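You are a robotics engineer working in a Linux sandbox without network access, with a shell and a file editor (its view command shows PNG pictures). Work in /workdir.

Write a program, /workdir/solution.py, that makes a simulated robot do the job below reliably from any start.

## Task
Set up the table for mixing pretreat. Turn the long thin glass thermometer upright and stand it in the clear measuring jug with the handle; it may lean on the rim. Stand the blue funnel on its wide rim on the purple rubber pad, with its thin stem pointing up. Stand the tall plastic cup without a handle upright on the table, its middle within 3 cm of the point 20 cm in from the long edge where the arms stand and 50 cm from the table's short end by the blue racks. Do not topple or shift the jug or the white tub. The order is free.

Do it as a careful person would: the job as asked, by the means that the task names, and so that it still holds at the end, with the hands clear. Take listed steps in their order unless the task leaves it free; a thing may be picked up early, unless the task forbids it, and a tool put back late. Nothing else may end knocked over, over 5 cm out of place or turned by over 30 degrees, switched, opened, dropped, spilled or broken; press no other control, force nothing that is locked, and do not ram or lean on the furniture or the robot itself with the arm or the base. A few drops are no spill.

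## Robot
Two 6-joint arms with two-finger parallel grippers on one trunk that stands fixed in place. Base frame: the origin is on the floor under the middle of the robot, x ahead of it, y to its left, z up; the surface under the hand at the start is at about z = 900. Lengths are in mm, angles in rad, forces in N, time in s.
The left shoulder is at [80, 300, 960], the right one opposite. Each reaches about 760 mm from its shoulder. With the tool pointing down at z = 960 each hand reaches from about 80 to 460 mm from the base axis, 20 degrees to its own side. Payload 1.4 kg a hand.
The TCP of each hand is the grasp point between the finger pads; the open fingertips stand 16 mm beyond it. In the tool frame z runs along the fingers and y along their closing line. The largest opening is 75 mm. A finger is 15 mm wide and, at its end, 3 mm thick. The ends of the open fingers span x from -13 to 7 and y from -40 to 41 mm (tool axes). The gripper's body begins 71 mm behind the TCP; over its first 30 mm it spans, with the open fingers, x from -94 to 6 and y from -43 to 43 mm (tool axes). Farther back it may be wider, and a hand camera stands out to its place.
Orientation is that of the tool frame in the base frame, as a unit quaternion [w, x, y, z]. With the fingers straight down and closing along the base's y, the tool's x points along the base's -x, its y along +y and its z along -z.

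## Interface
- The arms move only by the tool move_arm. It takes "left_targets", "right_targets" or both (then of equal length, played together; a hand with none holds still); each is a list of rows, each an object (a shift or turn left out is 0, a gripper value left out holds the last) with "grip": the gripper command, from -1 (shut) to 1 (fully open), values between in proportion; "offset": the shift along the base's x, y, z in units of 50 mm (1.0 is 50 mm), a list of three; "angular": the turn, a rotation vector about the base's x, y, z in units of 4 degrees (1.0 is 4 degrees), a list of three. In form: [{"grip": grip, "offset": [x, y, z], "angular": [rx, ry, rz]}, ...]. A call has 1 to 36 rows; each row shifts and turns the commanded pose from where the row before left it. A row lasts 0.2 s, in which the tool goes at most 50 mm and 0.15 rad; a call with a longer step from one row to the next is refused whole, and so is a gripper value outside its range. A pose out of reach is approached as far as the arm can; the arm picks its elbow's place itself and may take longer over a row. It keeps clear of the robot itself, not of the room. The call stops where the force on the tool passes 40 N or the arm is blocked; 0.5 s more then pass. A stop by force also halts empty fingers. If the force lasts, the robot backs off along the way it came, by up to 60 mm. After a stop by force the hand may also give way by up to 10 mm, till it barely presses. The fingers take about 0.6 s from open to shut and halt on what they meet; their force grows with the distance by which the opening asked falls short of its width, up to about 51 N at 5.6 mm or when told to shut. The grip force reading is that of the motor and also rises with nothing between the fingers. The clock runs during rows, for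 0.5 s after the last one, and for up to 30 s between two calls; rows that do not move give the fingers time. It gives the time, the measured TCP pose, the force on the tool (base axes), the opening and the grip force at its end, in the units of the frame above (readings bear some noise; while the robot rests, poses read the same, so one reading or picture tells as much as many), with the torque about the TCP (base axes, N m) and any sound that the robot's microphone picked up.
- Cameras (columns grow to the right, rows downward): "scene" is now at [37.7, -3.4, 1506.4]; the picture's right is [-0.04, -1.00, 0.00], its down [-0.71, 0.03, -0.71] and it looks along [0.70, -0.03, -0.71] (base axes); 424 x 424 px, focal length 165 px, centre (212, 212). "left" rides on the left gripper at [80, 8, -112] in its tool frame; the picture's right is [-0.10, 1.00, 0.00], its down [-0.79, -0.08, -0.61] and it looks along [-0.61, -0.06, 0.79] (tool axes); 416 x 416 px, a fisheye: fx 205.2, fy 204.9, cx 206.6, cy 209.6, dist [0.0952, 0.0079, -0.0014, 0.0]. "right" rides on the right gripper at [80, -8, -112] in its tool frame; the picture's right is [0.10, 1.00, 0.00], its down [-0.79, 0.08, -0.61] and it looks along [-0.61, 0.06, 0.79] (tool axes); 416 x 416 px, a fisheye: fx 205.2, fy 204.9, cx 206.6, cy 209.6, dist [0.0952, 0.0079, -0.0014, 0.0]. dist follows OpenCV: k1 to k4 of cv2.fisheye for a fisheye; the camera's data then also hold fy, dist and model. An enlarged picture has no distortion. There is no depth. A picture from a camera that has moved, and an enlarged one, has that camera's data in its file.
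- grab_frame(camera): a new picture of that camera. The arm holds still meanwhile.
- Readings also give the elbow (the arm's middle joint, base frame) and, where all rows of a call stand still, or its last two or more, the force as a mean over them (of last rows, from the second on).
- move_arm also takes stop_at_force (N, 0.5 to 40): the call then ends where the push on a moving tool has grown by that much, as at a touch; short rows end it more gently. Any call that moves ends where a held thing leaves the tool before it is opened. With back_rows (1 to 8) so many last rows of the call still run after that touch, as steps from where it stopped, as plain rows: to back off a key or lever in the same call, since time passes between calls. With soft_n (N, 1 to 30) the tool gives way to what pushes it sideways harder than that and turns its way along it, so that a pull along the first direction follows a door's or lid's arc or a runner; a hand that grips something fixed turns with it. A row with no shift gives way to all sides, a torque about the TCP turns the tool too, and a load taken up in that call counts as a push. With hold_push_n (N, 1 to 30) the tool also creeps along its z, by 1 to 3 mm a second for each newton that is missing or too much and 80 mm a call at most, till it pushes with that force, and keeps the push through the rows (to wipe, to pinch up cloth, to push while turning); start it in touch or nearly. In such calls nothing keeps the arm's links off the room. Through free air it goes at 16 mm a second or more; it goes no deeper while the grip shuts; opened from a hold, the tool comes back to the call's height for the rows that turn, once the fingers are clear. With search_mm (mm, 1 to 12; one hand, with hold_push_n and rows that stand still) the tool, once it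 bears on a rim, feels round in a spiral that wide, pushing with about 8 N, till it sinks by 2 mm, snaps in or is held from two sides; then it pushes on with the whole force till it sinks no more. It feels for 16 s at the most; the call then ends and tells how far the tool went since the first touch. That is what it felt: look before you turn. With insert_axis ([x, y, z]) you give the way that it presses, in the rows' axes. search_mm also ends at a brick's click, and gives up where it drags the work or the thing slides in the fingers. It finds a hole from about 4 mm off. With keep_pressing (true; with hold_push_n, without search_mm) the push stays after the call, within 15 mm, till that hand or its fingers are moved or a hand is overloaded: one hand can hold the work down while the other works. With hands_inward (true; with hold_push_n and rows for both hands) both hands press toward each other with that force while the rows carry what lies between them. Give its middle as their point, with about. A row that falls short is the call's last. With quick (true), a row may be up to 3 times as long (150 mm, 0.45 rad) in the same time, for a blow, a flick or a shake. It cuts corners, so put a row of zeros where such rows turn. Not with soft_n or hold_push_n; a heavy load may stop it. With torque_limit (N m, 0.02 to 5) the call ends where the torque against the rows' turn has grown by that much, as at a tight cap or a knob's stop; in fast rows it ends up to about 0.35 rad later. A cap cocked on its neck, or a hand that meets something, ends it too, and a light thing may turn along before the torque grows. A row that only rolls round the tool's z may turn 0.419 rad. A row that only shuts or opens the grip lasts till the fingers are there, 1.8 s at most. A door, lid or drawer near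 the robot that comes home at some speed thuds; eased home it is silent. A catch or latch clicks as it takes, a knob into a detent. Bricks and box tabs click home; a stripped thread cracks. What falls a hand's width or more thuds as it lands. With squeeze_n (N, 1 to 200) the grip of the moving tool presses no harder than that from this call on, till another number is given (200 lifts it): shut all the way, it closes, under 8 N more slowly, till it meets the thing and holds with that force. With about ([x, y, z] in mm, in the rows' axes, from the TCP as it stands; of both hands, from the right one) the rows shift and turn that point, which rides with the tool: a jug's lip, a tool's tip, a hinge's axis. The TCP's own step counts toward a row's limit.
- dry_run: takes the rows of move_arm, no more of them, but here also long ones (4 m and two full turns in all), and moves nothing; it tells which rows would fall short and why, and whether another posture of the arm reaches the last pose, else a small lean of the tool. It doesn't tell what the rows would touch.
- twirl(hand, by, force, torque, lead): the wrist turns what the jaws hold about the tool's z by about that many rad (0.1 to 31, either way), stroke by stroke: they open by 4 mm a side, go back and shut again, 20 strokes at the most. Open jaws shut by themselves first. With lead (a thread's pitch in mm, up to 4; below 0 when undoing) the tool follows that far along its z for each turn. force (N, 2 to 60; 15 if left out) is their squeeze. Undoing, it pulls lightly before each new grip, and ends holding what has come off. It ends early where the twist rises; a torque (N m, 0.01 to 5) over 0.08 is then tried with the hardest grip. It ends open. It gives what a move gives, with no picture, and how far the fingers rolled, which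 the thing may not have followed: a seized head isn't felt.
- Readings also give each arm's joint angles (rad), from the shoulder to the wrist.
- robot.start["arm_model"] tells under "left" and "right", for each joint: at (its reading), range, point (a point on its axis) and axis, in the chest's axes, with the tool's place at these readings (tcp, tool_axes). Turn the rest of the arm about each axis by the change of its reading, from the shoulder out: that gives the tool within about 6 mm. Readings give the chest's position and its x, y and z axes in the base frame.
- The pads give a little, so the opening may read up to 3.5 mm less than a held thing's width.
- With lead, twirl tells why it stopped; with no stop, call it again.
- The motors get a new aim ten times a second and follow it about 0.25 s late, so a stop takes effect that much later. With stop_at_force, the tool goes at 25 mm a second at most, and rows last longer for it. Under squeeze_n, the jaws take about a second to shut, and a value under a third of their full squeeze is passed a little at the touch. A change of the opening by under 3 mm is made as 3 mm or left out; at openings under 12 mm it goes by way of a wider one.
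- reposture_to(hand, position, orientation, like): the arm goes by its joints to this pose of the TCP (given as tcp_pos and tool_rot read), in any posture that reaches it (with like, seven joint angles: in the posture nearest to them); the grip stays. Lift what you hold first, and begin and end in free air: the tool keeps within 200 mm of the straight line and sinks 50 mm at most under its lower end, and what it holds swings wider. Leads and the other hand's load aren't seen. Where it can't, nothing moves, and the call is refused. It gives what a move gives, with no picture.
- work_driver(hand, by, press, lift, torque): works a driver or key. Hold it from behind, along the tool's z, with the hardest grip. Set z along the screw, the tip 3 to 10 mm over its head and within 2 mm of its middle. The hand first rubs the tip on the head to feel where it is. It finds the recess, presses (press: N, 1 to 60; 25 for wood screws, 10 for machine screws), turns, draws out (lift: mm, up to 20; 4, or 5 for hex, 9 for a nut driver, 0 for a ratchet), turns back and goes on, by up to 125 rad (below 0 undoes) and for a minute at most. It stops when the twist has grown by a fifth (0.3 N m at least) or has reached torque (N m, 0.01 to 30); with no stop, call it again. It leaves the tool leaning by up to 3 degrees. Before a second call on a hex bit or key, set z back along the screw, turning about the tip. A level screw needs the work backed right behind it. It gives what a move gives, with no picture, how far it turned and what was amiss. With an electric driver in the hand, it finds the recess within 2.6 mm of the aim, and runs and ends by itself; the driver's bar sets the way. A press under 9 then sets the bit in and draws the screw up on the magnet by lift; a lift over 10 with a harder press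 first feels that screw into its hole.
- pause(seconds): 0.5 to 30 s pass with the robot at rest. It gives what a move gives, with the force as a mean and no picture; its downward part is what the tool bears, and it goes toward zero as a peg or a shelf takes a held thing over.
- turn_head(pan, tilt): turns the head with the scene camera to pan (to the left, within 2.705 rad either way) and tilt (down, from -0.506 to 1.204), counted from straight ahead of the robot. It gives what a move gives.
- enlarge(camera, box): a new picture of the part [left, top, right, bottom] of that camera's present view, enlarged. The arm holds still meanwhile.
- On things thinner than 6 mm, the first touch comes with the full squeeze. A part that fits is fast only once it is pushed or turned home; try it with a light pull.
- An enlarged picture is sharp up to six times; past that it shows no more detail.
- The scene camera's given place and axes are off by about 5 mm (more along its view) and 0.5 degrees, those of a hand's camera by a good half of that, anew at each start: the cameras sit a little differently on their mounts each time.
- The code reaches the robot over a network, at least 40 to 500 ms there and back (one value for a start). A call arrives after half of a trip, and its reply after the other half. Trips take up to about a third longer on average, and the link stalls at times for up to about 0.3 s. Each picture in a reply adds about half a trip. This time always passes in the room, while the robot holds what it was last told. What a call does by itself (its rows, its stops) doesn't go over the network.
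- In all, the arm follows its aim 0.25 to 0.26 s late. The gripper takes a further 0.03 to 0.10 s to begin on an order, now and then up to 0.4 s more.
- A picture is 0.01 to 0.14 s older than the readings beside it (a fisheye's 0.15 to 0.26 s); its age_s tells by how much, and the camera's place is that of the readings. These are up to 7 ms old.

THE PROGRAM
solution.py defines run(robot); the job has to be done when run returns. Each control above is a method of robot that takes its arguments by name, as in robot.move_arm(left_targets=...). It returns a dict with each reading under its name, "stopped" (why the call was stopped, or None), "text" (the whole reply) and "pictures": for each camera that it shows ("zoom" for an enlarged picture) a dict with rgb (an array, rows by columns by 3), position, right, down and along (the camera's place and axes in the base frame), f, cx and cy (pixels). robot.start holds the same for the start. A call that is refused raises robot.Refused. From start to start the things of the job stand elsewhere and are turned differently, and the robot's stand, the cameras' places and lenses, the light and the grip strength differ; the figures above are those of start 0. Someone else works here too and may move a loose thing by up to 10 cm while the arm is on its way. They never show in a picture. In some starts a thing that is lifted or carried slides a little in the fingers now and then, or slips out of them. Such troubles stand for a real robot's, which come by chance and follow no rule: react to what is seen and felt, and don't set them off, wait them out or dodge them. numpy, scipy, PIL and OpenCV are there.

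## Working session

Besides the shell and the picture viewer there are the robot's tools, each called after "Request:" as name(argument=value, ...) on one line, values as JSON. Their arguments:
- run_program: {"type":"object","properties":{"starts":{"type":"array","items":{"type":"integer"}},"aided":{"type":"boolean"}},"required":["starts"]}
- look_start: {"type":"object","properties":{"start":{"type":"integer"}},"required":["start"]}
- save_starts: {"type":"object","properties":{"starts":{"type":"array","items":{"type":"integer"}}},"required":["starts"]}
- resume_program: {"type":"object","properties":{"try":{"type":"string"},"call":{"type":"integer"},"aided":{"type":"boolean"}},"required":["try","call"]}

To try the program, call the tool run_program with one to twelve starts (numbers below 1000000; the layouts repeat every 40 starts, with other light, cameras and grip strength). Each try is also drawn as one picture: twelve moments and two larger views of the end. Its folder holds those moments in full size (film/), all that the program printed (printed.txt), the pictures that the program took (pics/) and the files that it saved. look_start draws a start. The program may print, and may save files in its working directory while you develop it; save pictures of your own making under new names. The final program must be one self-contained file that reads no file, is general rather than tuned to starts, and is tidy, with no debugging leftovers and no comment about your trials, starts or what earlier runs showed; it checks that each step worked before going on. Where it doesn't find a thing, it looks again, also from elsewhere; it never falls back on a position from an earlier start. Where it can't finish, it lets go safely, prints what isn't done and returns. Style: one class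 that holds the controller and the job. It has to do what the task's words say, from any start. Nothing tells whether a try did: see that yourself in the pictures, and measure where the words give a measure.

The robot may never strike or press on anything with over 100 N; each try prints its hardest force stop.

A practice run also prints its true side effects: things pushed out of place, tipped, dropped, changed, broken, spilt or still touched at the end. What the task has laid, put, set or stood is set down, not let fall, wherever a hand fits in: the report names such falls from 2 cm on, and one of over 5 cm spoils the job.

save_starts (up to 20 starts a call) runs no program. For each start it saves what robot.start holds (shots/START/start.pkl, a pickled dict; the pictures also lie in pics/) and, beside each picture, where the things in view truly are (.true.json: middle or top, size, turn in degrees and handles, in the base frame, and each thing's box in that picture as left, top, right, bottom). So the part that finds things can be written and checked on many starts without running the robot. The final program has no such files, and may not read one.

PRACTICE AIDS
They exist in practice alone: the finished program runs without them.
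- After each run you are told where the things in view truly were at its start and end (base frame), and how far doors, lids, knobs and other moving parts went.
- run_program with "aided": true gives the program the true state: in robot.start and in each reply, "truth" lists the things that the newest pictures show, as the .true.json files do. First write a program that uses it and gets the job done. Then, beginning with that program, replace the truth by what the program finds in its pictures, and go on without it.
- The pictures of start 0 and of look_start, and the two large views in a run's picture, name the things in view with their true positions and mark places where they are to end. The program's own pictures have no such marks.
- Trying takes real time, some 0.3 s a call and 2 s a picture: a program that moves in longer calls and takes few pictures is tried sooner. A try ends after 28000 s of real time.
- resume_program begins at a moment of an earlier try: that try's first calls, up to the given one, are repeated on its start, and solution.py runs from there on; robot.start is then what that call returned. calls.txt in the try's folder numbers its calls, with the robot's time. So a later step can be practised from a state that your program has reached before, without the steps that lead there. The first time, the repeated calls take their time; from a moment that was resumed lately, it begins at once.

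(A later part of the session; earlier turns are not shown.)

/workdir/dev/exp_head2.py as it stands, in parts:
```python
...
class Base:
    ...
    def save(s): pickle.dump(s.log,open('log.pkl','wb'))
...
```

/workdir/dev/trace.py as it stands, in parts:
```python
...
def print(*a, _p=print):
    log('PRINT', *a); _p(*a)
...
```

View /workdir/runs/069_start6050/film.png

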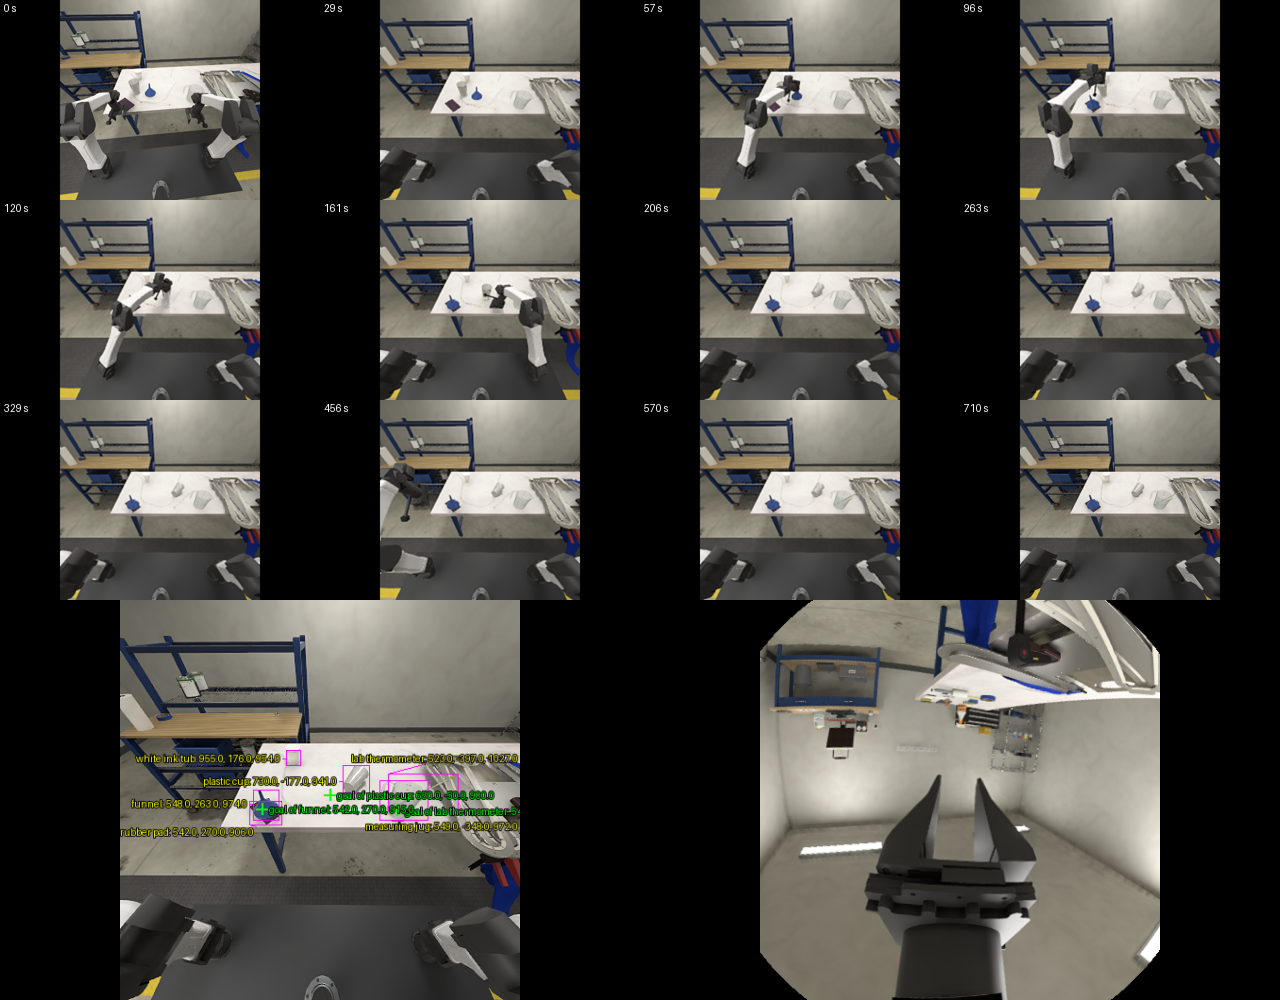

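```bash
cd /workdir; cat src/a_head.py src/h_job.py
```

```text
"""Sets the table for mixing pretreat: thermometer into the jug, funnel onto the pad, cup onto its spot.

Lengths are in mm and angles in radians unless a name or comment says degrees.
"""
import itertools

import cv2
import numpy as np
from scipy.optimize import least_squares, minimize
from scipy.spatial.transform import Rotation

UP = np.array([0.0, 0.0, 1.0])
TABLE_Z = 900.0
TABLE_DEPTH = 766.0
WORK_LENGTH = 1000.0            # of free table, from the short end to the sleeve press
PRESS_TOP = 1045.0
SPOT_IN, SPOT_ALONG = 200.0, 500.0

# Turned things as (radius, height) from the foot up.
PROFILE = {
    'cup': [(35.0, 0.0), (47.0, 136.0), (48.7, 138.5)],
    'funnel': [(57.5, 0.0), (57.5, 4.0), (8.0, 70.0), (5.6, 125.0)],
    'jug': [(50.0, 0.0), (60.0, 145.0)],
    'tub': [(31.0, 0.0), (43.0, 98.0), (47.0, 98.1), (47.0, 108.0)],
}
# The room that they take up, with handle or tab, as cylinders (radius, top).
ENVELOPE = {'cup': [(50, 141)], 'tub': [(49, 110)], 'jug': [(112, 147)],
            'funnel': [(78, 8), (50, 30), (30, 60), (12, 126)]}
JUG_PARTS = [(0, 62), (-42, 32), (87, 26)]      # body, spout and handle as (distance toward the handle, radius)
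# How well an outline has to show to the scene camera, and to a hand's camera.
MIN_MERIT = {'cup': 0.6, 'jug': 0.58, 'tub': 0.45, 'rod': 0.35}
SIGHT_MERIT = {'cup': 0.38, 'funnel': 0.45, 'rod': 0.45}
GLARE = 263.5                   # a view's brightness from which on the picture is washed out
PAD_SIZE = (150.0, 85.0, 12.0)
ROD_LENGTH, ROD_RADIUS, SHAFT_RADIUS = 300.0, 5.0, 4.2
BULB_AT, COLLAR_AT = 8.5, 281.5     # from the thermometer's lower end

SIDE = {'left': 1.0, 'right': -1.0}
JOINT_LOW = np.array([-2.0, -1.51, 0.42, -1.51, -1.51, -2.035])
JOINT_HIGH = np.array([2.0, 2.035, 2.95, 1.51, 1.51, 2.035])
JOINT_RESERVE = np.array([0.1, 0.1, 0.25, 0.16, 0.16, 0.2])  # that a plan should leave to the limits
JOINT_SWAY = np.array([3.0, 3.0, 2.0, 1.0, 1.0, 0.5])        # how much each joint counts in a path's length
JOINT_FRICTION = np.array([0.001, 0.013, 0.010, 0.009, 0.0015, 0.001])
# The independent ways in which the true joint angles stray from their readings, one standard deviation each.
PLAY_MODES = np.radians([[0.5, 0, 0, 0, 0, 0], [0, 2.5, -3.3, 2.8, 0, 0], [0, 0.45, 0.2, 0, 0, 0],
                         [0, 0, 0, 1.1, 0, 0], [0.35, 0, 0, 0, 1.8, 0], [0, 0, 0, 0, 0, 3.5]])
FLEX = np.array([0, -0.5, 1, -0.5, 0, 0])                    # hardly moves the tool of a stretched arm
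WRIST_TO_TCP = np.array([44.0, 0.0, 166.3])
HOME = np.array([1.22, -0.30, 1.20, 1.00, 0.0, 0.0])         # hand high and out to the side
FOLDED = [(-0.45, 1.55, 1.45), (-0.55, 1.35, 1.45)]          # shoulder, elbow and wrist on the way there
LOOKOUT = (0.0, 1.25, 1.4)                                   # and with the hand's camera over the table
MAX_OPENING = 75.0

# The hand as balls (x, y, z, radius) in the tool frame; a finger's y counts from its inner face.
FINGER_BALLS = np.array([(0, 1, 9, 7), (-4, 3, -8, 11), (-12, 6, -27, 18), (-14, 10, -52, 20),
                         (-55, 8, -55, 24)], float)
HAND_BALLS = np.array([(-44, 0, -95, 50), (-44, 0, -135, 40), (-44, 0, -166, 42), (-88, 0, -166, 36),
                       (45, 0, -120, 20), (80, 0, -112, 18)], float)
ARM_RADIUS = 40.0

OPENING = {'cup': 28.0, 'funnel': 50.0, 'rod': 36.0}
SQUEEZE = {'cup': 25.0, 'funnel': 20.0, 'rod': 22.0}
MAY_MOVE = 100.0                # how far someone else may shift a thing
CARRY_LIFT = {'cup': 30.0, 'funnel': 45.0, 'rod': 30.0}     # a funnel that slides down the fingers has to clear the pad
CARRY_PACE = {'cup': 0.25, 'funnel': 0.6, 'rod': 0.6}       # a tall cup that slips at speed tips over as it lands
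ROD_LEAN, ROD_OFF_MIDDLE = np.radians(5.5), 35.0
JUG_FLOOR = 4.0
OVER_JUG = 185.0                # of the thermometer's lower end, from the jug's floor
# A thing that stands too far from the arms' axes for a sure grip is first drawn nearer: with the shut fingers
# as far as these reach, and beyond that with the thermometer as a rake.
FAR = {'cup': 700.0, 'funnel': 752.0}
FINGER_REACH = 772.0
CALM_ELBOW = 0.53               # with a straighter elbow the arm may begin to swing
SWEPT_AT = {'cup': (41.0, 66.0), 'funnel': (7.5, 90.0)}     # radius and height, low enough for it not to tip
STOPOVER_COST = 6.0
MAX_TRANSFERS, MAX_SWEEPS = 12, 16                          # of one thing

THINGS = ('pad', 'rod', 'funnel', 'cup', 'jug', 'tub')
TASKS = {'cup': 'the cup does not stand on its spot', 'funnel': 'the funnel does not stand on the pad',
         'rod': 'the thermometer does not stand in the jug'}


class PretreatTable:
    """Looks at the table, plans one transfer, makes it, and looks again till all three things stand right."""

    class Trouble(Exception):
        """A step didn't work out."""

    def __init__(self, robot):
        self.robot = robot
        self.mishaps = self.Trouble, robot.Refused, ValueError      # the last from a fit that breaks down
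        self.reading = robot.start
        self.aim = {hand: self.read_pose(hand) for hand in SIDE}    # the commanded poses
        self.play = {hand: np.zeros(6) for hand in SIDE}            # true joint angles less their readings
        self.head_error = np.zeros(6)
        self.head_tilt = self.lens = self.corner = self.inward = None
        self.handle = None                                          # the ways that the jug's handle may point
        self.scene, self.last_seen = {}, {}                         # the things' places, now and at earlier looks
        self.laid = {name: [] for name in TASKS}                    # the places that each thing was brought to
        self.missed = {name: [] for name in TASKS}                  # and where a hand's camera didn't make it out
        self.sweep_limit = dict.fromkeys(FAR, FINGER_REACH)         # how far off the fingers still get beside a thing
        self.grips, self.grip_costs = {}, {}
        for name, grips in (('cup', self.cup_grips()), ('funnel', self.funnel_grips()), ('rod', self.rod_grips())):
            self.grips[name], self.grip_costs[name] = (np.array(column) for column in zip(*grips))
        self.mistrust = {(name, hand): np.zeros(len(grips)) for name, grips in self.grips.items() for hand in SIDE}

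    # ------------------------------------------------------------------ the job

    def within_reach(self, transfer, end):
        """Whether the arm, with the play that it has, gets to the transfer's poses at that end ('from' or 'to')."""
        name, hand = transfer['name'], transfer['hand']
        in_jug = end == 'to' and self.stands(name, transfer['place'])
        poses = self.key_poses(name, hand, transfer[end], transfer['grip'], in_jug)
        return all(self.reachable(hand, pose) for pose in poses)

    def revise(self, transfer):
        """Chooses the hand's grip anew, now that the play of its joints is known."""
        name, hand, place = transfer['name'], transfer['hand'], transfer['place']
        source, target = self.site(name, self.scene[name], self.scene), self.site(name, place, self.scene)
        options = [option for option in self.transfers(name, source, target, place) if option['hand'] == hand]
        if not options:
            raise self.Trouble(f'the {hand} hand has no room for a grip')
        transfer.update(options[0])

    def locate(self, name, hand, doubt):
        """Finds a thing with the hand's camera, and by it where the hand truly is; the origin of the thing's frame."""
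        sight = self.sight_rod(hand, doubt) if name == 'rod' else self.sight_upright(hand, name, doubt)
        if sight is None:
            raise self.Trouble(f'the {hand} hand does not see the {name} where it was')
        self.play[hand], self.scene[name] = sight
        return self.scene[name][0] if name == 'rod' else self.scene[name]

    def come_near(self, name, hand, pose, opening):
        """Takes the empty hand to short of a pose, where it sees the thing and clears it even if that was moved."""
        offsets = [(35, 35), (30, 50), (25, 70), (60, 50), (90, 50), (120, 50), (120, 80), (10, 20), (0, 0)]
        if name == 'rod':
            offsets[:0] = (25, -5), (15, 0)
        lookouts = self.joints_for(hand, np.array([self.drawn_back(hand, pose, up, back) for up, back in offsets]))
        self.open_to(hand, opening)
        for margin in (MAY_MOVE, 0):
            widened = self.cylinders_of(name, self.scene[name]) + [0, 0, margin, 0, 0]
            cylinders = np.vstack([self.obstacles(self.scene), widened])
            for q in lookouts[self.clearance(hand, lookouts, cylinders, opening) > 0]:
                path = self.free_path(hand, self.true_joints(hand), q, cylinders, opening)
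                if path is not None:
                    return self.follow(hand, path, 0.9)
        raise self.Trouble(f'no clear way for the {hand} arm')

    def line_up(self, transfer):
        """Brings the open hand before the thing, guided by its camera; the pose in which to shut it."""
        name, hand, looks = transfer['name'], transfer['hand'], 0
        for attempt in range(7):
            if looks == 0:
                waiting = self.approach(name, hand, transfer['from'] @ transfer['grip'])
                self.come_near(name, hand, waiting, OPENING[name])
            transfer['from'][:3, 3] = self.locate(name, hand, 0.2 if looks else 0.35 if attempt else 0.7)
            looks += 1
            pose = transfer['from'] @ transfer['grip']
            waiting = self.approach(name, hand, pose)
            if not (self.within_reach(transfer, 'from') and self.within_reach(transfer, 'to')):
                self.revise(transfer)
                looks = 0
            elif looks > 1 and np.linalg.norm((self.true_pose(hand) - waiting)[:3, 3]) < 6:
                return pose
            else:
                self.settle(hand, waiting, 3.0, 2)
        raise self.Trouble(f'the {hand} hand cannot line up with the {name}')

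    def touch_down(self, hand, pose):
        """Lowers the tool over a pose till the fingertips or their load bear lightly on something; whether they do."""
        for depth in range(0, 43, 6):
            before = self.true_pose(hand)[2, 3]
            self.slide(hand, self.shift(-depth * UP) @ pose, 0.1)
            height = self.true_pose(hand)[2, 3]
            if height > pose[2, 3] - depth + 5 and before - height < 1.5:
                return True
        return False

    def straddle_rod(self, transfer, pose):
        """Sets the fingertips on the table on both sides of the thermometer, and notes where along it they are."""
        hand = transfer['hand']
        self.settle(hand, self.shift(14 * UP) @ pose, 2.5, 2)
        if not self.touch_down(hand, pose):
            raise self.Trouble("the fingers don't find the table")
        height = self.true_pose(hand)[2, 3]
        slopes = (self.tool_pose(hand, self.true_joints(hand) + 0.001 * PLAY_MODES)[:, 2, 3] - height) / 0.001
        self.play[hand] = self.strayed(hand, slopes * (pose[2, 3] - height) / (slopes @ slopes))
        transfer['from'][:3, 3] = self.locate('rod', hand, 0.3)
        along, across, _ = (np.linalg.inv(transfer['from']) @ self.true_pose(hand) - transfer['grip'])[:3, 3]
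        if abs(across) > OPENING['rod'] / 2 - ROD_RADIUS:
            raise self.Trouble('the thermometer is not between the fingers')
        transfer['seen grip'] = self.shift([along, 0, 0]) @ transfer['grip']

    def pick(self, transfer):
        """Takes the thing and lifts it a little."""
        name, hand = transfer['name'], transfer['hand']
        pose = self.line_up(transfer)
        transfer['near'] = True
        if name == 'rod':
            self.straddle_rod(transfer, pose)
        else:
            self.settle(hand, pose, 1.5)
            transfer['seen grip'] = np.linalg.inv(transfer['from']) @ self.true_pose(hand)
        self.shut(hand, SQUEEZE[name])
        transfer['held'] = True
        self.settle(hand, self.lifted(name, hand, transfer['from'] @ transfer['grip']), 5.0, 2)
        self.check_hold(transfer)

    def check_hold(self, transfer):
        """Makes sure that the thing is in the hand, and notes how it sits there."""
        name, hand = transfer['name'], transfer['hand']
        seen = None if name == 'rod' else self.sight_held(hand, name, transfer['seen grip'])
        if self.width(hand) < 3 and (seen is None or name != 'cup'):
            transfer['held'] = False
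            raise self.Trouble(f'the {name} is not in the hand')
        if seen is not None:
            transfer['seen grip'] = seen

    def check_rod(self, transfer):
        """Makes sure that the thermometer hasn't swung in the fingers, and notes how it sits; whether it shows."""
        hand = transfer['hand']
        grip, marks = self.sight_held_rod(hand, transfer['seen grip'], False)
        if 'red' not in marks and (swing := self.sight_swing(hand, transfer['seen grip'])):
            transfer['swing'] = swing
            raise self.Trouble('the thermometer has swung round in the fingers')
        transfer['seen grip'] = grip
        return bool(marks)

    def carry(self, transfer):
        """Takes the lifted thing to above its new place."""
        name, hand, place = transfer['name'], transfer['hand'], transfer['place']
        if not self.within_reach(transfer, 'to'):
            in_jug = self.stands(name, place)
            frames = self.frames_in_jug(place[0]) if in_jug else self.frames_at(name, place)
            cylinders = self.obstacles(self.scene, name)
            (cost,), (transfer['to'],) = self.rate(name, hand, frames, transfer['grip'][None], cylinders, in_jug)
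            if not np.isfinite(cost):
                raise self.Trouble(f'the {hand} hand has no room to set it down')
        path = self.carry_path(transfer, self.scene)
        self.follow(hand, path, CARRY_PACE[name])
        transfer['way back'] = path[::-1]
        self.check_hold(transfer)

    def resting_pose(self, transfer, frame):
        """The tool pose that rests the held thing on its place, as upright as the arm can hold it there."""
        name, hand, grip = transfer['name'], transfer['hand'], transfer['seen grip']
        radius = PROFILE[name][0][0] if name in PROFILE else 0.0
        for share in (1.0, 0.7, 0.4, 0.0):
            pose = self.between(frame @ transfer['grip'], frame @ grip, share)
            thing = pose @ np.linalg.inv(grip)
            pose = self.shift(frame[:3, 3] + radius * np.hypot(*thing[:2, 2]) * UP - thing[:3, 3]) @ pose
            q = self.joints_for(hand, self.shift(np.outer([-2, 14], UP)) @ pose)
            if self.clearance(hand, q, self.obstacles(self.scene, name), OPENING[name]).min() > 0:
                break
        return pose

    def set_down(self, transfer, frame):
        """Lowers the thing onto the table or the pad, and lets go."""
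        hand, pose = transfer['hand'], self.resting_pose(transfer, frame)
        self.settle(hand, self.shift(14 * UP) @ pose, 3.0, 1)
        self.touch_down(hand, pose)
        self.let_go(transfer)

    def release(self, transfer, opening):
        """Eases off, so that the arm doesn't spring down on the thing, and opens the hand."""
        hand = transfer['hand']
        self.command(hand, [self.read_pose(hand)], 0.25)
        transfer['held'] = False
        self.open_to(hand, opening)

    def let_go(self, transfer):
        """Opens the hand and draws it off the thing."""
        name, hand = transfer['name'], transfer['hand']
        self.release(transfer, OPENING[name])
        self.settle(hand, self.approach(name, hand, self.true_pose(hand)), 6.0, 2)
        transfer['near'] = False

    def stand_in_jug(self, transfer):
        """Lowers the thermometer into the jug under the scene camera's eye, and lets it lean on the rim."""
        hand, frame = transfer['hand'], transfer['to'].copy()
        outward = ROD_OFF_MIDDLE * self.unit(frame[:3, 0] * [1, 1, 0])

        def pose_for(height, share):
            frame[:3, 3] = self.scene['jug'] + (JUG_FLOOR + height) * UP + share * outward
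            pose = frame @ transfer['seen grip']
            if not self.reachable(hand, pose):
                pose = self.true_pose(hand)
                pose = self.shift(frame[:3, 3] - (pose @ np.linalg.inv(transfer['seen grip']))[:3, 3]) @ pose
            return pose

        self.sight_again('jug', hand)
        for look in range(5):
            shows = self.check_rod(transfer)
            pose = pose_for(OVER_JUG, 0.0)
            error = (self.true_pose(hand) @ np.linalg.inv(transfer['seen grip']) - frame)[:3]
            if shows and np.hypot(*error[:2, 3]) < 7 + 3 * look and np.linalg.norm(error[:, 0]) < 0.05 + 0.02 * look:
                break
            self.settle(hand, pose, 3.0, 2)
        else:
            raise self.Trouble('the thermometer does not come over the middle of the jug')
        transfer['way back'] = np.vstack([self.true_joints(hand), transfer['way back']])
        self.settle(hand, pose_for(22, 0.4), 3.0, 1)
        if not self.touch_down(hand, pose_for(4, 0.4)) or self.width(hand) < 3:
            raise self.Trouble("the thermometer does not come down on the jug's floor")
        self.command(hand, [self.read_pose(hand)], 0.25)
        height = (self.true_pose(hand) @ np.linalg.inv(transfer['seen grip']))[2, 3] - TABLE_Z - JUG_FLOOR
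        felt_grip = self.shift([height, 0, 0]) @ transfer['seen grip']
        transfer['seen grip'], marks = self.sight_held_rod(hand, felt_grip, True)
        share = 1.0 if len(marks) == 2 else 0.7
        self.slide(hand, self.shift(14 * UP) @ self.true_pose(hand))
        self.settle(hand, pose_for(10, share), 2.0, 2)
        self.settle(hand, pose_for(0, share), 2.0, 2)
        self.release(transfer, 14)
        transfer['near'] = False
        for opening in (24, MAX_OPENING):
            self.open_to(hand, opening)
        ways = [self.true_pose(hand) @ self.shift([0, 0, -back]) for back in (100, 85, 65, 45)]
        self.slide(hand, next((way for way in ways if self.reachable(hand, way)), ways[0]), 0.4)

    def swing_rod(self, transfer, frame):
        """Takes the held thermometer to a frame, if there is a clear way; whether it did."""
        hand, grip = transfer['hand'], transfer['seen grip']
        path = self.low_path(hand, self.true_joints(hand), self.joints_for(hand, frame @ grip),
                             self.obstacles(self.scene, 'rod'), self.load('rod', grip))
        if path is not None:
            self.follow(hand, path, 0.6)
            transfer['way back'] = np.vstack([path[::-1], *transfer.get('way back', ())])
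        return path is not None

    def rake(self, transfer):
        """Draws a thing that the fingers don't reach nearer with the held thermometer."""
        name, hand = transfer['raked'], transfer['hand']
        _, (rake,) = self.rate_rakes(name, hand, transfer['seen grip'][None])
        if rake is None or not self.swing_rod(transfer, rake[0][0]):
            raise self.Trouble(f'it does not get behind the {name}')
        track, _, place = rake
        if self.sight_again(name, hand) > 12:
            raise self.Trouble(f'the {name} has moved')
        if not self.check_rod(transfer):
            raise self.Trouble('it does not show in the hand')
        for frame, pace in zip(track, (0.25, 0.25, 0.12, 0.15, 0.25)):
            self.slide(hand, frame @ transfer['seen grip'], pace)
        self.scene[name] = place

    def lay_aside(self, transfer):
        """Lays the held thermometer back where it was or, if there is no room now, on another free place."""
        hand, cylinders = transfer['hand'], self.obstacles(self.scene, 'rod')
        for place in itertools.chain([self.scene['rod']], self.stopovers('rod', self.scene)):
            (cost,), (frame,) = self.rate('rod', hand, self.frames_at('rod', place), transfer['grip'][None], cylinders)
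            fits = np.isfinite(cost) and self.room_for('rod', place, self.scene) > 0
            if fits and self.swing_rod(transfer, self.lifted('rod', hand, frame)):
                transfer['place'] = place
                return self.set_down(transfer, frame)
        raise self.Trouble('there is no free place for it')

    def lay_swung(self, transfer):
        """Lays a thermometer that has swung in the fingers on a free place; whether there was a way to one."""
        hand, grip, swing = transfer['hand'], transfer['seen grip'], transfer['swing']
        cylinders = self.obstacles(self.scene, 'rod')
        load = np.vstack([self.load('rod', self.swung(grip, swing + doubt)) for doubt in (-0.12, 0.12)])
        for frame, last_grip, q in self.descents(hand, grip, swing):
            path = self.low_path(hand, self.true_joints(hand), q[0], cylinders, load)
            if path is not None:
                self.follow(hand, path, 0.6)
                self.follow(hand, self.through(q[:-1], 0.04), 0.25)
                transfer['grip'] = transfer['seen grip'] = last_grip
                self.set_down(transfer, frame)
                return True
        return False

    def put_back(self, transfer):
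        """Returns a thing that is still in the hand to where it was taken."""
        name, hand = transfer['name'], transfer['hand']
        if 'swing' in transfer and self.lay_swung(transfer):
            return
        if 'way back' in transfer:
            self.follow(hand, self.through([self.true_joints(hand), *transfer['way back']], 0.04), CARRY_PACE[name])
        self.set_down(transfer, transfer['from'])

    def recover(self, transfer):
        """After trouble: sets down what is still held, frees the fingers and takes the hand home."""
        name, hand = transfer['name'], transfer['hand']
        if transfer.get('held'):
            slipped = 'left the tool' in str(self.reading['stopped'])
            if self.width(hand) > 3 or (name == 'cup' and not slipped):     # its wall can be too thin to be felt
                self.back_out(self.put_back, transfer)
            elif name != 'rod':
                landed = self.true_pose(hand) @ np.linalg.inv(transfer['seen grip'])
                self.scene[name] = np.append(landed[:2, 3], TABLE_Z)
        if transfer.get('near'):
            self.back_out(self.let_go, transfer)
        self.back_out(self.go_home, hand)

    def back_out(self, step, subject):
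        try:
            step(subject)
        except self.mishaps as trouble:
            print(f'While backing out: {trouble}')

    def make(self, transfer):
        """Takes one thing to its new place; after trouble, that grip and those near it are trusted less."""
        name, hand = transfer['name'], transfer['hand']
        try:
            self.pick(transfer)
            if 'raked' in transfer:
                self.rake(transfer)
                self.lay_aside(transfer)
            elif self.stands(name, transfer['place']):
                self.carry(transfer)
                self.stand_in_jug(transfer)
            else:
                self.carry(transfer)
                self.set_down(transfer, transfer['to'])
            self.scene[name] = transfer['place']
            self.laid[name].append(transfer['place'])
            self.go_home(hand)
        except self.mishaps as trouble:
            print(f'Moving the {name}: {trouble}')
            apart = np.linalg.norm((self.grips[name] - transfer['grip'])[:, :3, 3], axis=1)
            self.mistrust[name, hand] += 0.7 * (apart < 15)
            self.mistrust[name, hand][transfer['number']] += 0.8
            self.recover(transfer)

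    def draw_nearer(self, sweep):
        """Sweeps a far thing a little nearer, guided by the hand's camera."""
        name, hand, side = sweep['name'], sweep['hand'], sweep['side']
        try:
            self.come_near(name, hand, sweep['poses'][0], 0)
            for look in range(2):
                self.locate(name, hand, 0.2 if look else 0.7)
                sweep = self.best_sweep(name, hand, (side,))
                if sweep is None:
                    self.sweep_limit[name] = self.remoteness(self.scene[name])[0] - 8
                    raise self.Trouble(f'the {hand} hand does not get beside it')
                self.slide(hand, sweep['poses'][look])
            for pose, pace in zip(sweep['poses'][2:], (0.1, 0.12, 0.3)):
                self.slide(hand, pose, pace)
            self.go_home(hand)
        except self.mishaps as trouble:
            print(f'Drawing the {name} nearer: {trouble}')
            self.recover({'name': name, 'hand': hand})

    def choose(self, names):
        """The next transfer for these things; the thermometer stays out of the jug while it may be needed as a rake."""
        far = tuple(name for name in names if name in FAR and self.remoteness(self.scene[name])[0] > FAR[name] + 10)
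        if far and 'rod' in names:
            others = tuple(name for name in names if name not in (*far, 'rod'))
            if transfer := self.next_rake(far) or self.next_transfer(others):
                return transfer
        return self.next_transfer(names)

    def work(self):
        """Makes one step after the other, with a new look at the table after each."""
        transfers, sweeps = dict.fromkeys(TASKS, MAX_TRANSFERS), dict.fromkeys(FAR, MAX_SWEEPS)
        gauged = {hand: self.gauge(hand) for hand in SIDE}
        while True:
            self.play = dict(gauged)
            self.survey()
            names = tuple(name for name in TASKS if transfers[name] > 0 and name in self.scene
                          and not self.is_done(name))
            if sweep := self.next_sweep([name for name in names if sweeps.get(name)]):
                sweeps[sweep['name']] -= 1
                self.draw_nearer(sweep)
            elif transfer := self.choose(names):
                transfers[transfer['name']] -= 1
                self.make(transfer)
            else:
                return

    def run(self):
        try:
            self.wake()
            self.face_table()
            self.work()
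        except self.mishaps as trouble:
            print(f'Giving up: {trouble}')
        undone = [text for name, text in TASKS.items() if not self.is_done(name)]
        print('Not done: ' + '; '.join(undone) if undone else 'The table is set.')


def run(robot):
    PretreatTable(robot).run()
```

```bash
cd /workdir; python3 -c "
from PIL import Image
d='runs/069_start6050/'
names=['film/05_161s.png','pics/105_right.png','pics/112_right.png','pics/120_zoom.png','pics/121_zoom.png','pics/122_zoom.png','pics/123_zoom.png','pics/137_zoom.png','pics/138_zoom.png']
W=Image.new('RGB',(1500,1500))
for i,n in enumerate(names):
    im=Image.open(d+n).convert('RGB'); print(n,im.size)
    im.thumbnail((500,500)); 
    W.paste(im,((i%3)*500,(i//3)*500))
W.save('dev/v6050.png')
"
```

```text
film/05_161s.png (640, 400)
pics/105_right.png (416, 416)
pics/112_right.png (416, 416)
pics/120_zoom.png (424, 424)
pics/121_zoom.png (424, 424)
pics/122_zoom.png (424, 424)
pics/123_zoom.png (424, 424)
pics/137_zoom.png (424, 424)
pics/138_zoom.png (424, 424)
```

```bash
cd /workdir; cat src/e_plan.py
```

```text
    # ------------------------------------------------------------------ grips
    # A grip is the tool's pose in the thing's own frame; each comes with a cost that is low for a sure one.

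    def facing(self, tilt):
        """The tool pointing along x and down by that many degrees, closing sideways, its camera underneath."""
        return self.turn(1, np.radians(90.0 + tilt))

    def cup_grips(self):
        """The cup is wider than the jaws open, so it is pinched by its wall, one finger inside the rim."""
        for side, tilt in itertools.product((1, -1), (15, 18, 22, 26, 32, 40, 50, 60, 70)):
            slope = np.tan(np.radians(tilt))
            depth = min(17.0, 30 * slope)
            corner = [(depth / slope - min(depth * slope, 13)) / 2, 0, -depth]
            wall = self.shift([0, side * 47.3, 140]) @ self.turn(0, -side * np.radians(5))
            pose = wall @ self.shift(corner) @ self.facing(tilt) @ self.shift([-6.5, 0, -16])
            yield pose, (17 - depth) ** 2 / 8 + abs(tilt - 45) / 60

    def funnel_grips(self):
        """The funnel is taken by its stem."""
        for tilt, short in itertools.product((0, 4, 8, 14, 22, 32, 45, 60, 75), (2, 9)):
            height = 106 + max(0, 10 - tilt)
            pose = self.shift([0, 0, height]) @ self.facing(tilt) @ self.shift([0, 0, -short])
            yield pose, abs(tilt - 30) / 30 + (short / 4) ** 2

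    def rod_grips(self):
        """The thermometer is taken from above, with the fingertips down on the table."""
        choices = (45, 90, 150, 205, 230, 255), (40, 50, 62, 75, 90, 103), (-8, 0, 8), (0, np.pi)
        for at, tilt, lean, flip in itertools.product(*choices):
            sine, cosine = np.sin(np.radians(tilt)), np.cos(np.radians(tilt))
            beyond = 16 - (ROD_RADIUS - 0.5 - 6.5 * abs(cosine)) / sine
            pose = (self.shift([at, 0, 0]) @ self.turn(0, np.radians(lean)) @ self.turn(2, flip)
                    @ self.facing(tilt) @ self.shift([0, 0, -beyond]))
            yield pose, ((tilt - 90) / 25) ** 2 + abs(lean) / 6 + ((at - 190) / 75) ** 2

    def swung(self, grip, angle):
        """The grip once the thermometer's bulb has swung that far away from the hand, about the jaws' closing line."""
        return grip @ self.shift([0, 0, 12]) @ self.turn(1, np.sign(grip[1, 1]) * angle) @ self.shift([0, 0, -12])

    def frames_at(self, name, place):
        """The frames that a thing can be given at a place on the table; a turned thing can face any way."""
        if name == 'rod':
            return (self.shift(place[0]) @ self.turn(2, np.arctan2(place[1][1], place[1][0])))[None]
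        return self.shift(place) @ self.turn(2, np.radians(np.arange(-120.0, 121.0, 5.0)))

    def frames_in_jug(self, jug):
        """The frames of the thermometer standing in the jug, leaning a little toward the nearest part of the rim."""
        toward, spin = (a.ravel() for a in np.meshgrid(np.arange(8) * np.pi / 4, np.arange(24) * np.pi / 12))
        return (self.shift(jug + JUG_FLOOR * UP) @ self.turn(2, toward) @ self.shift([ROD_OFF_MIDDLE, 0, 0])
                @ self.turn(1, ROD_LEAN - np.pi / 2) @ self.turn(0, spin))

    def approach(self, name, hand, pose):
        """Where the open hand waits before it takes a thing at that pose, and where it goes after letting go."""
        if name == 'cup':
            return self.shift(28 * UP) @ pose @ self.shift([0, 0, -14])
        if name == 'funnel':
            return self.shift(6 * UP) @ pose @ self.shift([0, 0, -42])
        return self.drawn_back(hand, pose, 40, 10)

    def lifted(self, name, hand, pose):
        return self.drawn_back(hand, pose, CARRY_LIFT[name], 0.4 * CARRY_LIFT[name])

    def key_poses(self, name, hand, frames, grips, in_jug):
        """The tool at a thing, with the fingers withdrawn from it, and with the thing lifted."""
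        at = frames @ grips
        if in_jug:
            inward = -ROD_OFF_MIDDLE * self.unit(frames[..., :3, 0] * [1, 1, 0])
            return at, at @ self.shift([0, 0, -85]), self.shift(inward + OVER_JUG * UP) @ at
        return at, self.approach(name, hand, at), self.lifted(name, hand, at)

    def effort(self, hand, q, cylinders, opening):
        """The cost of each series of postures (q by step, series and joint); inf where the arm lacks reach or room."""
        costs, reached = np.full(q.shape[1], np.inf), ~np.isnan(q).any((0, 2))
        q = q[:, reached]
        gap = self.clearance(hand, q, cylinders, opening).min(0)
        strain = self.strain(q).max(0).sum(-1)
        twist = np.maximum(0.8 - q[0, :, 2], 0) + q[0, :, 4] ** 2 + 0.1 * q[0, :, 5] ** 2
        costs[reached] = np.where(gap > 6, (np.maximum(30 - gap, 0) / 12) ** 2 + strain + twist, np.inf)
        return costs

    def rate(self, name, hand, frames, grips, cylinders, in_jug=False):
        """For each grip, the cost of using it in the best of the frames (inf if in none), and that frame."""
        costs, poses = np.full((len(grips), len(frames)), np.inf), frames @ grips[:, None]
        usable = ~np.isnan(self.joints_for(hand, poses)[..., 0])
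        if name == 'rod' and not in_jug:        # it may overhang, but the fingertips need the table under them
            usable &= self.edge_gap((poses @ self.shift([0, 0, 16]))[..., :3, 3]) > 4
        g, f = np.nonzero(usable)
        q = np.stack([self.joints_for(hand, pose) for pose in self.key_poses(name, hand, frames[f], grips[g], in_jug)])
        costs[g, f] = self.effort(hand, q, cylinders, OPENING[name])
        return costs.min(1), frames[costs.argmin(1)]

    # ------------------------------------------------------------------ planning
    # A transfer names a thing, a hand, a grip, the thing's frames 'from' and 'to', and its new place.
    # A place is a foot on the table; for the thermometer and the pad it is a point and a direction.

    def room_for(self, name, place, scene, *skip):
        """How much room a thing has at a place on the table."""
        balls = self.body_balls(name)
        centres = self.apply(self.frames_at(name, place)[0], balls[:, :3])
        to_edge = np.inf if 'pad' in skip else self.edge_gap(centres).min()
        return min(self.gaps(centres, balls[:, 3], self.obstacles(scene, name, *skip)), to_edge)

    def destination(self, name, scene):
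        """Where a thing is to end, or None while that place is taken."""
        if name == 'rod':
            return (scene['jug'], UP) if 'jug' in scene else None
        if name == 'funnel':
            free = 'pad' in scene and self.room_for(name, scene['pad'][0], scene, 'pad') > 0
            return scene['pad'][0] if free else None
        spot = self.on_table(SPOT_IN, SPOT_ALONG)
        nearby = [spot] + list(spot + 12 * self.heading(np.arange(8) * np.pi / 4))
        return next((place for place in nearby if self.room_for(name, place, scene) > 10), None)

    def stopovers(self, name, scene):
        """Free places where a thing can be set down for a new grip or for the other hand, the handiest first."""
        if name == 'rod':
            ways = self.heading(np.arange(12) * np.pi / 6)
            places = [(p + ROD_RADIUS * UP - 200 * way, way) for p in self.grid(60, 60) for way in ways]
            costs = [np.linalg.norm(held - self.mount('right')) + 0.5 * np.linalg.norm(held - self.mount('left'))
                     - 80 * way @ self.heading(self.bearing('right', held))
                     for held, way in ((end + 220 * way, way) for end, way in places)]
        else:
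            places = self.grid(85, 45)
            costs = [sum(abs(np.linalg.norm(p - self.mount(hand)) - 520) for hand in SIDE)
                     + 0.3 * np.linalg.norm(p - scene[name]) for p in places]
        order = np.argsort(costs + 75 * np.array([self.brink(name, place) for place in places]))
        return (places[k] for k in order if self.room_for(name, places[k], scene) > 35)

    def brink(self, name, place):
        """A cost for a place so near the table's edge that the thing could go over if it slipped there."""
        middle = place[0] + ROD_LENGTH / 2 * place[1] if name == 'rod' else place
        return max(115 - self.edge_gap(middle), 0) / 25

    @staticmethod
    def stands(name, place):
        """Whether this is the thermometer, and upright."""
        return name == 'rod' and place[1][2] > 0.5

    def site(self, name, place, scene):
        """The rating of every grip of either hand on a thing at that place."""
        in_jug = self.stands(name, place)
        frames = self.frames_in_jug(place[0]) if in_jug else self.frames_at(name, place)
        cylinders = self.obstacles(scene, name)
        return {hand: self.rate(name, hand, frames, self.grips[name], cylinders, in_jug) for hand in SIDE}

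    def transfers(self, name, source, target, place):
        """The cheapest transfer of each hand between two rated sites."""
        options = []
        for hand in SIDE:
            costs = source[hand][0] + target[hand][0] + self.grip_costs[name] + self.mistrust[name, hand]
            k = costs.argmin()
            options.append({'cost': costs[k], 'name': name, 'hand': hand, 'number': k, 'grip': self.grips[name][k],
                            'from': source[hand][1][k], 'to': target[hand][1][k], 'place': place})
        return sorted((t for t in options if np.isfinite(t['cost'])), key=lambda t: t['cost'])

    def load(self, name, grip):
        """A held thing as balls in the tool frame."""
        balls = self.body_balls(name)
        return np.c_[self.apply(np.linalg.inv(grip), balls[:, :3]), balls[:, 3]]

    def carry_path(self, transfer, scene):
        """Joint angles from the lifted thing to above its new place, or None."""
        name, hand, grip = transfer['name'], transfer['hand'], transfer['grip']
        start = self.key_poses(name, hand, transfer['from'], grip, False)[2]
        end = self.key_poses(name, hand, transfer['to'], grip, self.stands(name, transfer['place']))[2]
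        cylinders, load = self.obstacles(scene, name), self.load(name, grip)
        if name == 'rod':
            return self.low_path(hand, self.joints_for(hand, start), self.joints_for(hand, end), cylinders, load)
        return self.level_path(hand, start, end, cylinders, load)

    def toll(self, transfer, scene):
        """What the ways to, with and from the thing add to a transfer's cost; inf where one of them is blocked.

        A transfer with no place is a rake, whose way is sought once the thermometer is in the hand.
        """
        name, hand, grip = transfer['name'], transfer['hand'], transfer['grip']
        if transfer['place'] is None:
            return 0.0
        in_jug = self.stands(name, transfer['place'])
        after = {**scene, name: transfer['place']}
        for frame, things, standing in ((transfer['from'], scene, False), (transfer['to'], after, in_jug)):
            waiting = self.joints_for(hand, self.key_poses(name, hand, frame, grip, standing)[1])
            if self.free_path(hand, self.home(hand), waiting, self.obstacles(things), OPENING[name]) is None:
                return np.inf
        path = self.carry_path(transfer, scene)
        if path is None:
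            return np.inf
        rise = 0.0 if in_jug else np.ptp(self.tool_pose(hand, path)[:, 2, 3])
        return rise / 40 + (name == 'cup') * (rise / 25) ** 2

    def route(self, name, scene, target, place):
        """The cost of bringing a thing to a rated site, directly or by way of a stopover, and the first transfer."""
        source, best = self.site(name, scene[name], scene), (np.inf, None)
        for direct in self.transfers(name, source, target, place):
            if direct['cost'] < best[0]:
                best = min(best, (direct['cost'] + self.toll(direct, scene), direct), key=lambda route: route[0])
        ends_reached = all(any(np.isfinite(site[hand][0]).any() for hand in SIDE) for site in (source, target))
        if best[0] < STOPOVER_COST + 3 or not ends_reached:
            return best
        routes = []
        for stop in itertools.islice(self.stopovers(name, scene), 60):
            middle, repeats = self.site(name, stop, scene), sum(np.allclose(stop, used) for used in self.laid[name])
            extra = STOPOVER_COST + self.brink(name, stop) + 4 * repeats
            legs = zip(self.transfers(name, source, middle, stop), self.transfers(name, middle, target, place)[:1])
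            routes += [(first['cost'] + second['cost'] + extra, first, second) for first, second in legs]
            if len(routes) > 8:
                break
        for cost, first, second in sorted(routes, key=lambda route: route[0])[:4]:
            if cost < best[0]:
                cost += self.toll(first, scene)
            if cost < best[0]:
                cost += self.toll(second, {**scene, name: first['place']})
            if cost < best[0]:
                best = cost, first
        return best

    def best_order(self, names, scene, known):
        """The cost of the best order in which to place these things (100 for each left out), and its first transfer."""
        if names not in known:
            options = [(100.0 * len(names), None)]
            for name in names:
                place = self.destination(name, scene)
                if place is None:
                    continue
                cost, first = self.route(name, scene, self.site(name, place, scene), place)
                if np.isfinite(cost):
                    rest = tuple(n for n in names if n != name)
                    after = self.best_order(rest, {**scene, name: place}, known)[0]
                    options.append((cost + after + 0.5 * len(rest) * (name == 'rod'), first))
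            known[names] = min(options, key=lambda option: option[0])
        return known[names]

    def next_transfer(self, names):
        """The transfer to make now, or None.

        Where things are in the way, it makes do with less room round the jug, or sets one aside, even a placed one.
        """
        options = [self.best_order(names, self.scene, {})]
        if options[0][0] >= 100 and self.handle is None and 'jug' in self.scene:
            self.handle = self.find_handle(self.view_round(self.scene['jug'], 150, 145), self.scene['jug'])
            return self.next_transfer(names)
        for name in (*names, *(name for name in ('cup', 'funnel') if self.is_done(name))):
            if min(cost for cost, _ in options) < 100:
                break
            source = self.site(name, self.scene[name], self.scene)
            places = list(itertools.islice(self.stopovers(name, self.scene), 120))
            asides = (t for place in places[::8]
                      for t in self.transfers(name, source, self.site(name, place, self.scene), place)[:1])
            unplaced = names if name in names else (*names, name)
            for first in itertools.islice((t for t in asides if np.isfinite(self.toll(t, self.scene))), 5):
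                after = self.best_order(unplaced, {**self.scene, name: first['place']}, {})[0]
                options.append((first['cost'] + STOPOVER_COST + after, first))
                if after < 100:
                    break
        return min(options, key=lambda option: option[0])[1]

    def descents(self, hand, grip, swing):
        """Ways to lay down a thermometer that has swung in the fingers: its frame, its last grip and the joint angles.

        It comes down aslant on its bulb, so that the table turns it back in the fingers.
        """
        cylinders, balls, shares = self.obstacles(self.scene, 'rod'), self.body_balls('rod'), np.linspace(1, 0, 7)
        ways = self.turn(2, np.arange(24) * np.pi / 12) @ self.shift([-200, 0, ROD_RADIUS])
        frames = np.concatenate(self.shift(self.grid(40, 40))[:, None] @ ways)
        centres = self.apply(frames, balls[:, :3])
        rooms = np.minimum(self.gaps(centres, balls[:, 3], cylinders), self.edge_gap(centres).min(1))
        frames, rooms, options = frames[rooms > 15], rooms[rooms > 15], []
        for slope, rest in itertools.product(np.radians((10, 25, 45)), np.radians((0, 15))):
            grips = self.swung(grip, rest + shares * (swing - rest))
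            poses = frames @ (self.shift(np.outer(35 * shares, UP)) @ self.turn(1, -slope * shares) @ grips)[:, None]
            q = self.joints_for(hand, np.concatenate([poses, self.approach('rod', hand, poses[-1:])]))
            costs = self.effort(hand, q, cylinders, OPENING['rod']) + np.maximum(60 - rooms, 0) / 15
            options += [(costs[k], frames[k], grips[-1], q[:-1, k]) for k in costs.argsort()[:2] if costs[k] < np.inf]
        return [option[1:] for option in sorted(options, key=lambda option: option[0])]

    def sweep_poses(self, name, hand, side, slant, overlap):
        """Poses of shut fingers that come beside a thing and push it sideways and nearer; and where it ends."""
        (radius, height), foot, stroke = SWEPT_AT[name], self.scene[name], 2.0 * overlap - 14
        drawn = overlap - 0.8 * stroke
        track = np.array([(-60, -16), (overlap, -10), (overlap, 1), (drawn, stroke), (drawn - 60, stroke - 20)])
        frame = self.shift(foot) @ self.turn(2, self.bearing(hand, foot) + side * slant)
        tips = self.shift(np.c_[track[:, 0], side * (track[:, 1] - radius), np.full(len(track), height)])
        poses = frame @ tips @ self.facing(5) @ self.turn(2, side * np.pi / 2) @ self.shift([-7, 0, -16])
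        return poses, self.apply(frame, stroke * np.array([[-0.33, side, 0]]))[0]

    def best_sweep(self, name, hand, sides):
        """The sweep that brings a thing the most nearer and leaves it room, with a calm arm if possible; or None."""
        cylinders, foot, options = self.obstacles(self.scene, name), self.scene[name], []
        for side, slant, overlap in itertools.product(sides, np.radians(np.arange(-9, 20, 3)), range(14, 46, 2)):
            poses, place = self.sweep_poses(name, hand, side, slant, overlap)
            q = self.joints_for(hand, poses)
            if not np.isnan(q).any() and self.clearance(hand, q, cylinders, 0).min() > 8:
                room = min(self.room_for(name, p, self.scene) for p in (place, (foot + place) / 2))
                gain = np.linalg.norm(foot - self.mount(hand)) - np.linalg.norm(place - self.mount(hand))
                if room > 10 and gain > 2:
                    worth = gain * min(room + 20, 70) / (1 + self.brink(name, place))
                    worth *= 1.0 if (q - self.play[hand])[:, 2].min() > CALM_ELBOW else 0.5
                    options.append({'worth': worth, 'name': name, 'hand': hand, 'side': side, 'poses': poses})
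        return max(options, key=lambda sweep: sweep['worth'], default=None)

    def next_sweep(self, names):
        """A sweep for one of these things that stands too far off for a sure grip, or None."""
        for name in names:
            distance, hand = self.remoteness(self.scene[name])
            sweep = self.best_sweep(name, hand, (1, -1)) if FAR[name] < distance < self.sweep_limit[name] else None
            if sweep is not None:
                return sweep
        return None

    def rakes(self, name, hand):
        """Ways for the level thermometer to slide in slanted behind a thing, draw it nearer and back off.

        Gives the thermometer's frames on the way, a cost that falls with the gain, and where the thing ends.
        """
        (radius, height), foot = SWEPT_AT[name], self.scene[name]
        scene = {other: place for other, place in self.scene.items() if other != 'rod'}
        balls, cylinders = self.body_balls('rod'), self.obstacles(scene, name, 'rod')
        ends = [self.turn(2, np.pi), self.shift([-ROD_LENGTH, 0, 0])]
        for side, slant, stroke in itertools.product((1, -1), np.radians((25, 35, 45, 55)), (50, 90, 130)):
            frame, drawn = self.shift(foot) @ self.turn(2, self.bearing(hand, foot) + side * slant), 0.27 * stroke
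            tips = np.array([(-70, -35), (45, -35), (45, -5), (45 - drawn, stroke - 5), (25 - drawn, stroke - 40)])
            track = frame @ self.shift(np.c_[tips[:, 0], side * (tips[:, 1] - radius), np.full(len(tips), height)])
            passed = np.array([(-drawn, stroke, 0), (0, stroke, 0), (-drawn / 2, stroke / 2, 0)])
            places = self.apply(frame, passed * [1, side, 1])
            room = min(self.room_for(name, place, scene, 'rod') for place in places)
            if room > 12 and self.gaps(self.apply(track @ ends[0], balls[:, :3]), balls[:, 3], cylinders).min() > 25:
                cost = (max(self.remoteness(places[0])[0] - FAR[name], -20) / 12 + max(40 - room, 0) / 10
                        + 2 * self.brink(name, places[0]))
                for end, spin in itertools.product(ends, np.radians((-90, -75, -60, 60, 75, 90))):
                    yield track @ end @ self.turn(0, spin), cost, places[0]

    def rate_rakes(self, name, hand, grips):
        """For each grip on the thermometer, the cost of the best rake (inf if there is none), and that rake."""
        rakes, costs = list(self.rakes(name, hand)), [np.full(len(grips), np.inf)]
        cylinders = self.obstacles(self.scene, 'rod')
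        for track, cost, _ in rakes:
            costs.append(cost + self.effort(hand, self.joints_for(hand, track[:, None] @ grips), cylinders, 10))
        return np.min(costs, 0), [[None, *rakes][k] for k in np.argmin(costs, 0)]

    def next_rake(self, names):
        """A transfer in which the thermometer rakes one of these things nearer, or is laid ready for that; or None."""
        for name in names:
            target = {hand: self.rate_rakes(name, hand, self.grips['rod']) for hand in SIDE}
            first = self.route('rod', self.scene, target, None)[1]
            if first is not None and first['place'] is None:
                return {**first, 'raked': name, 'place': self.scene['rod'], 'to': first['from']}
            if first is not None:
                return first
        return None
```

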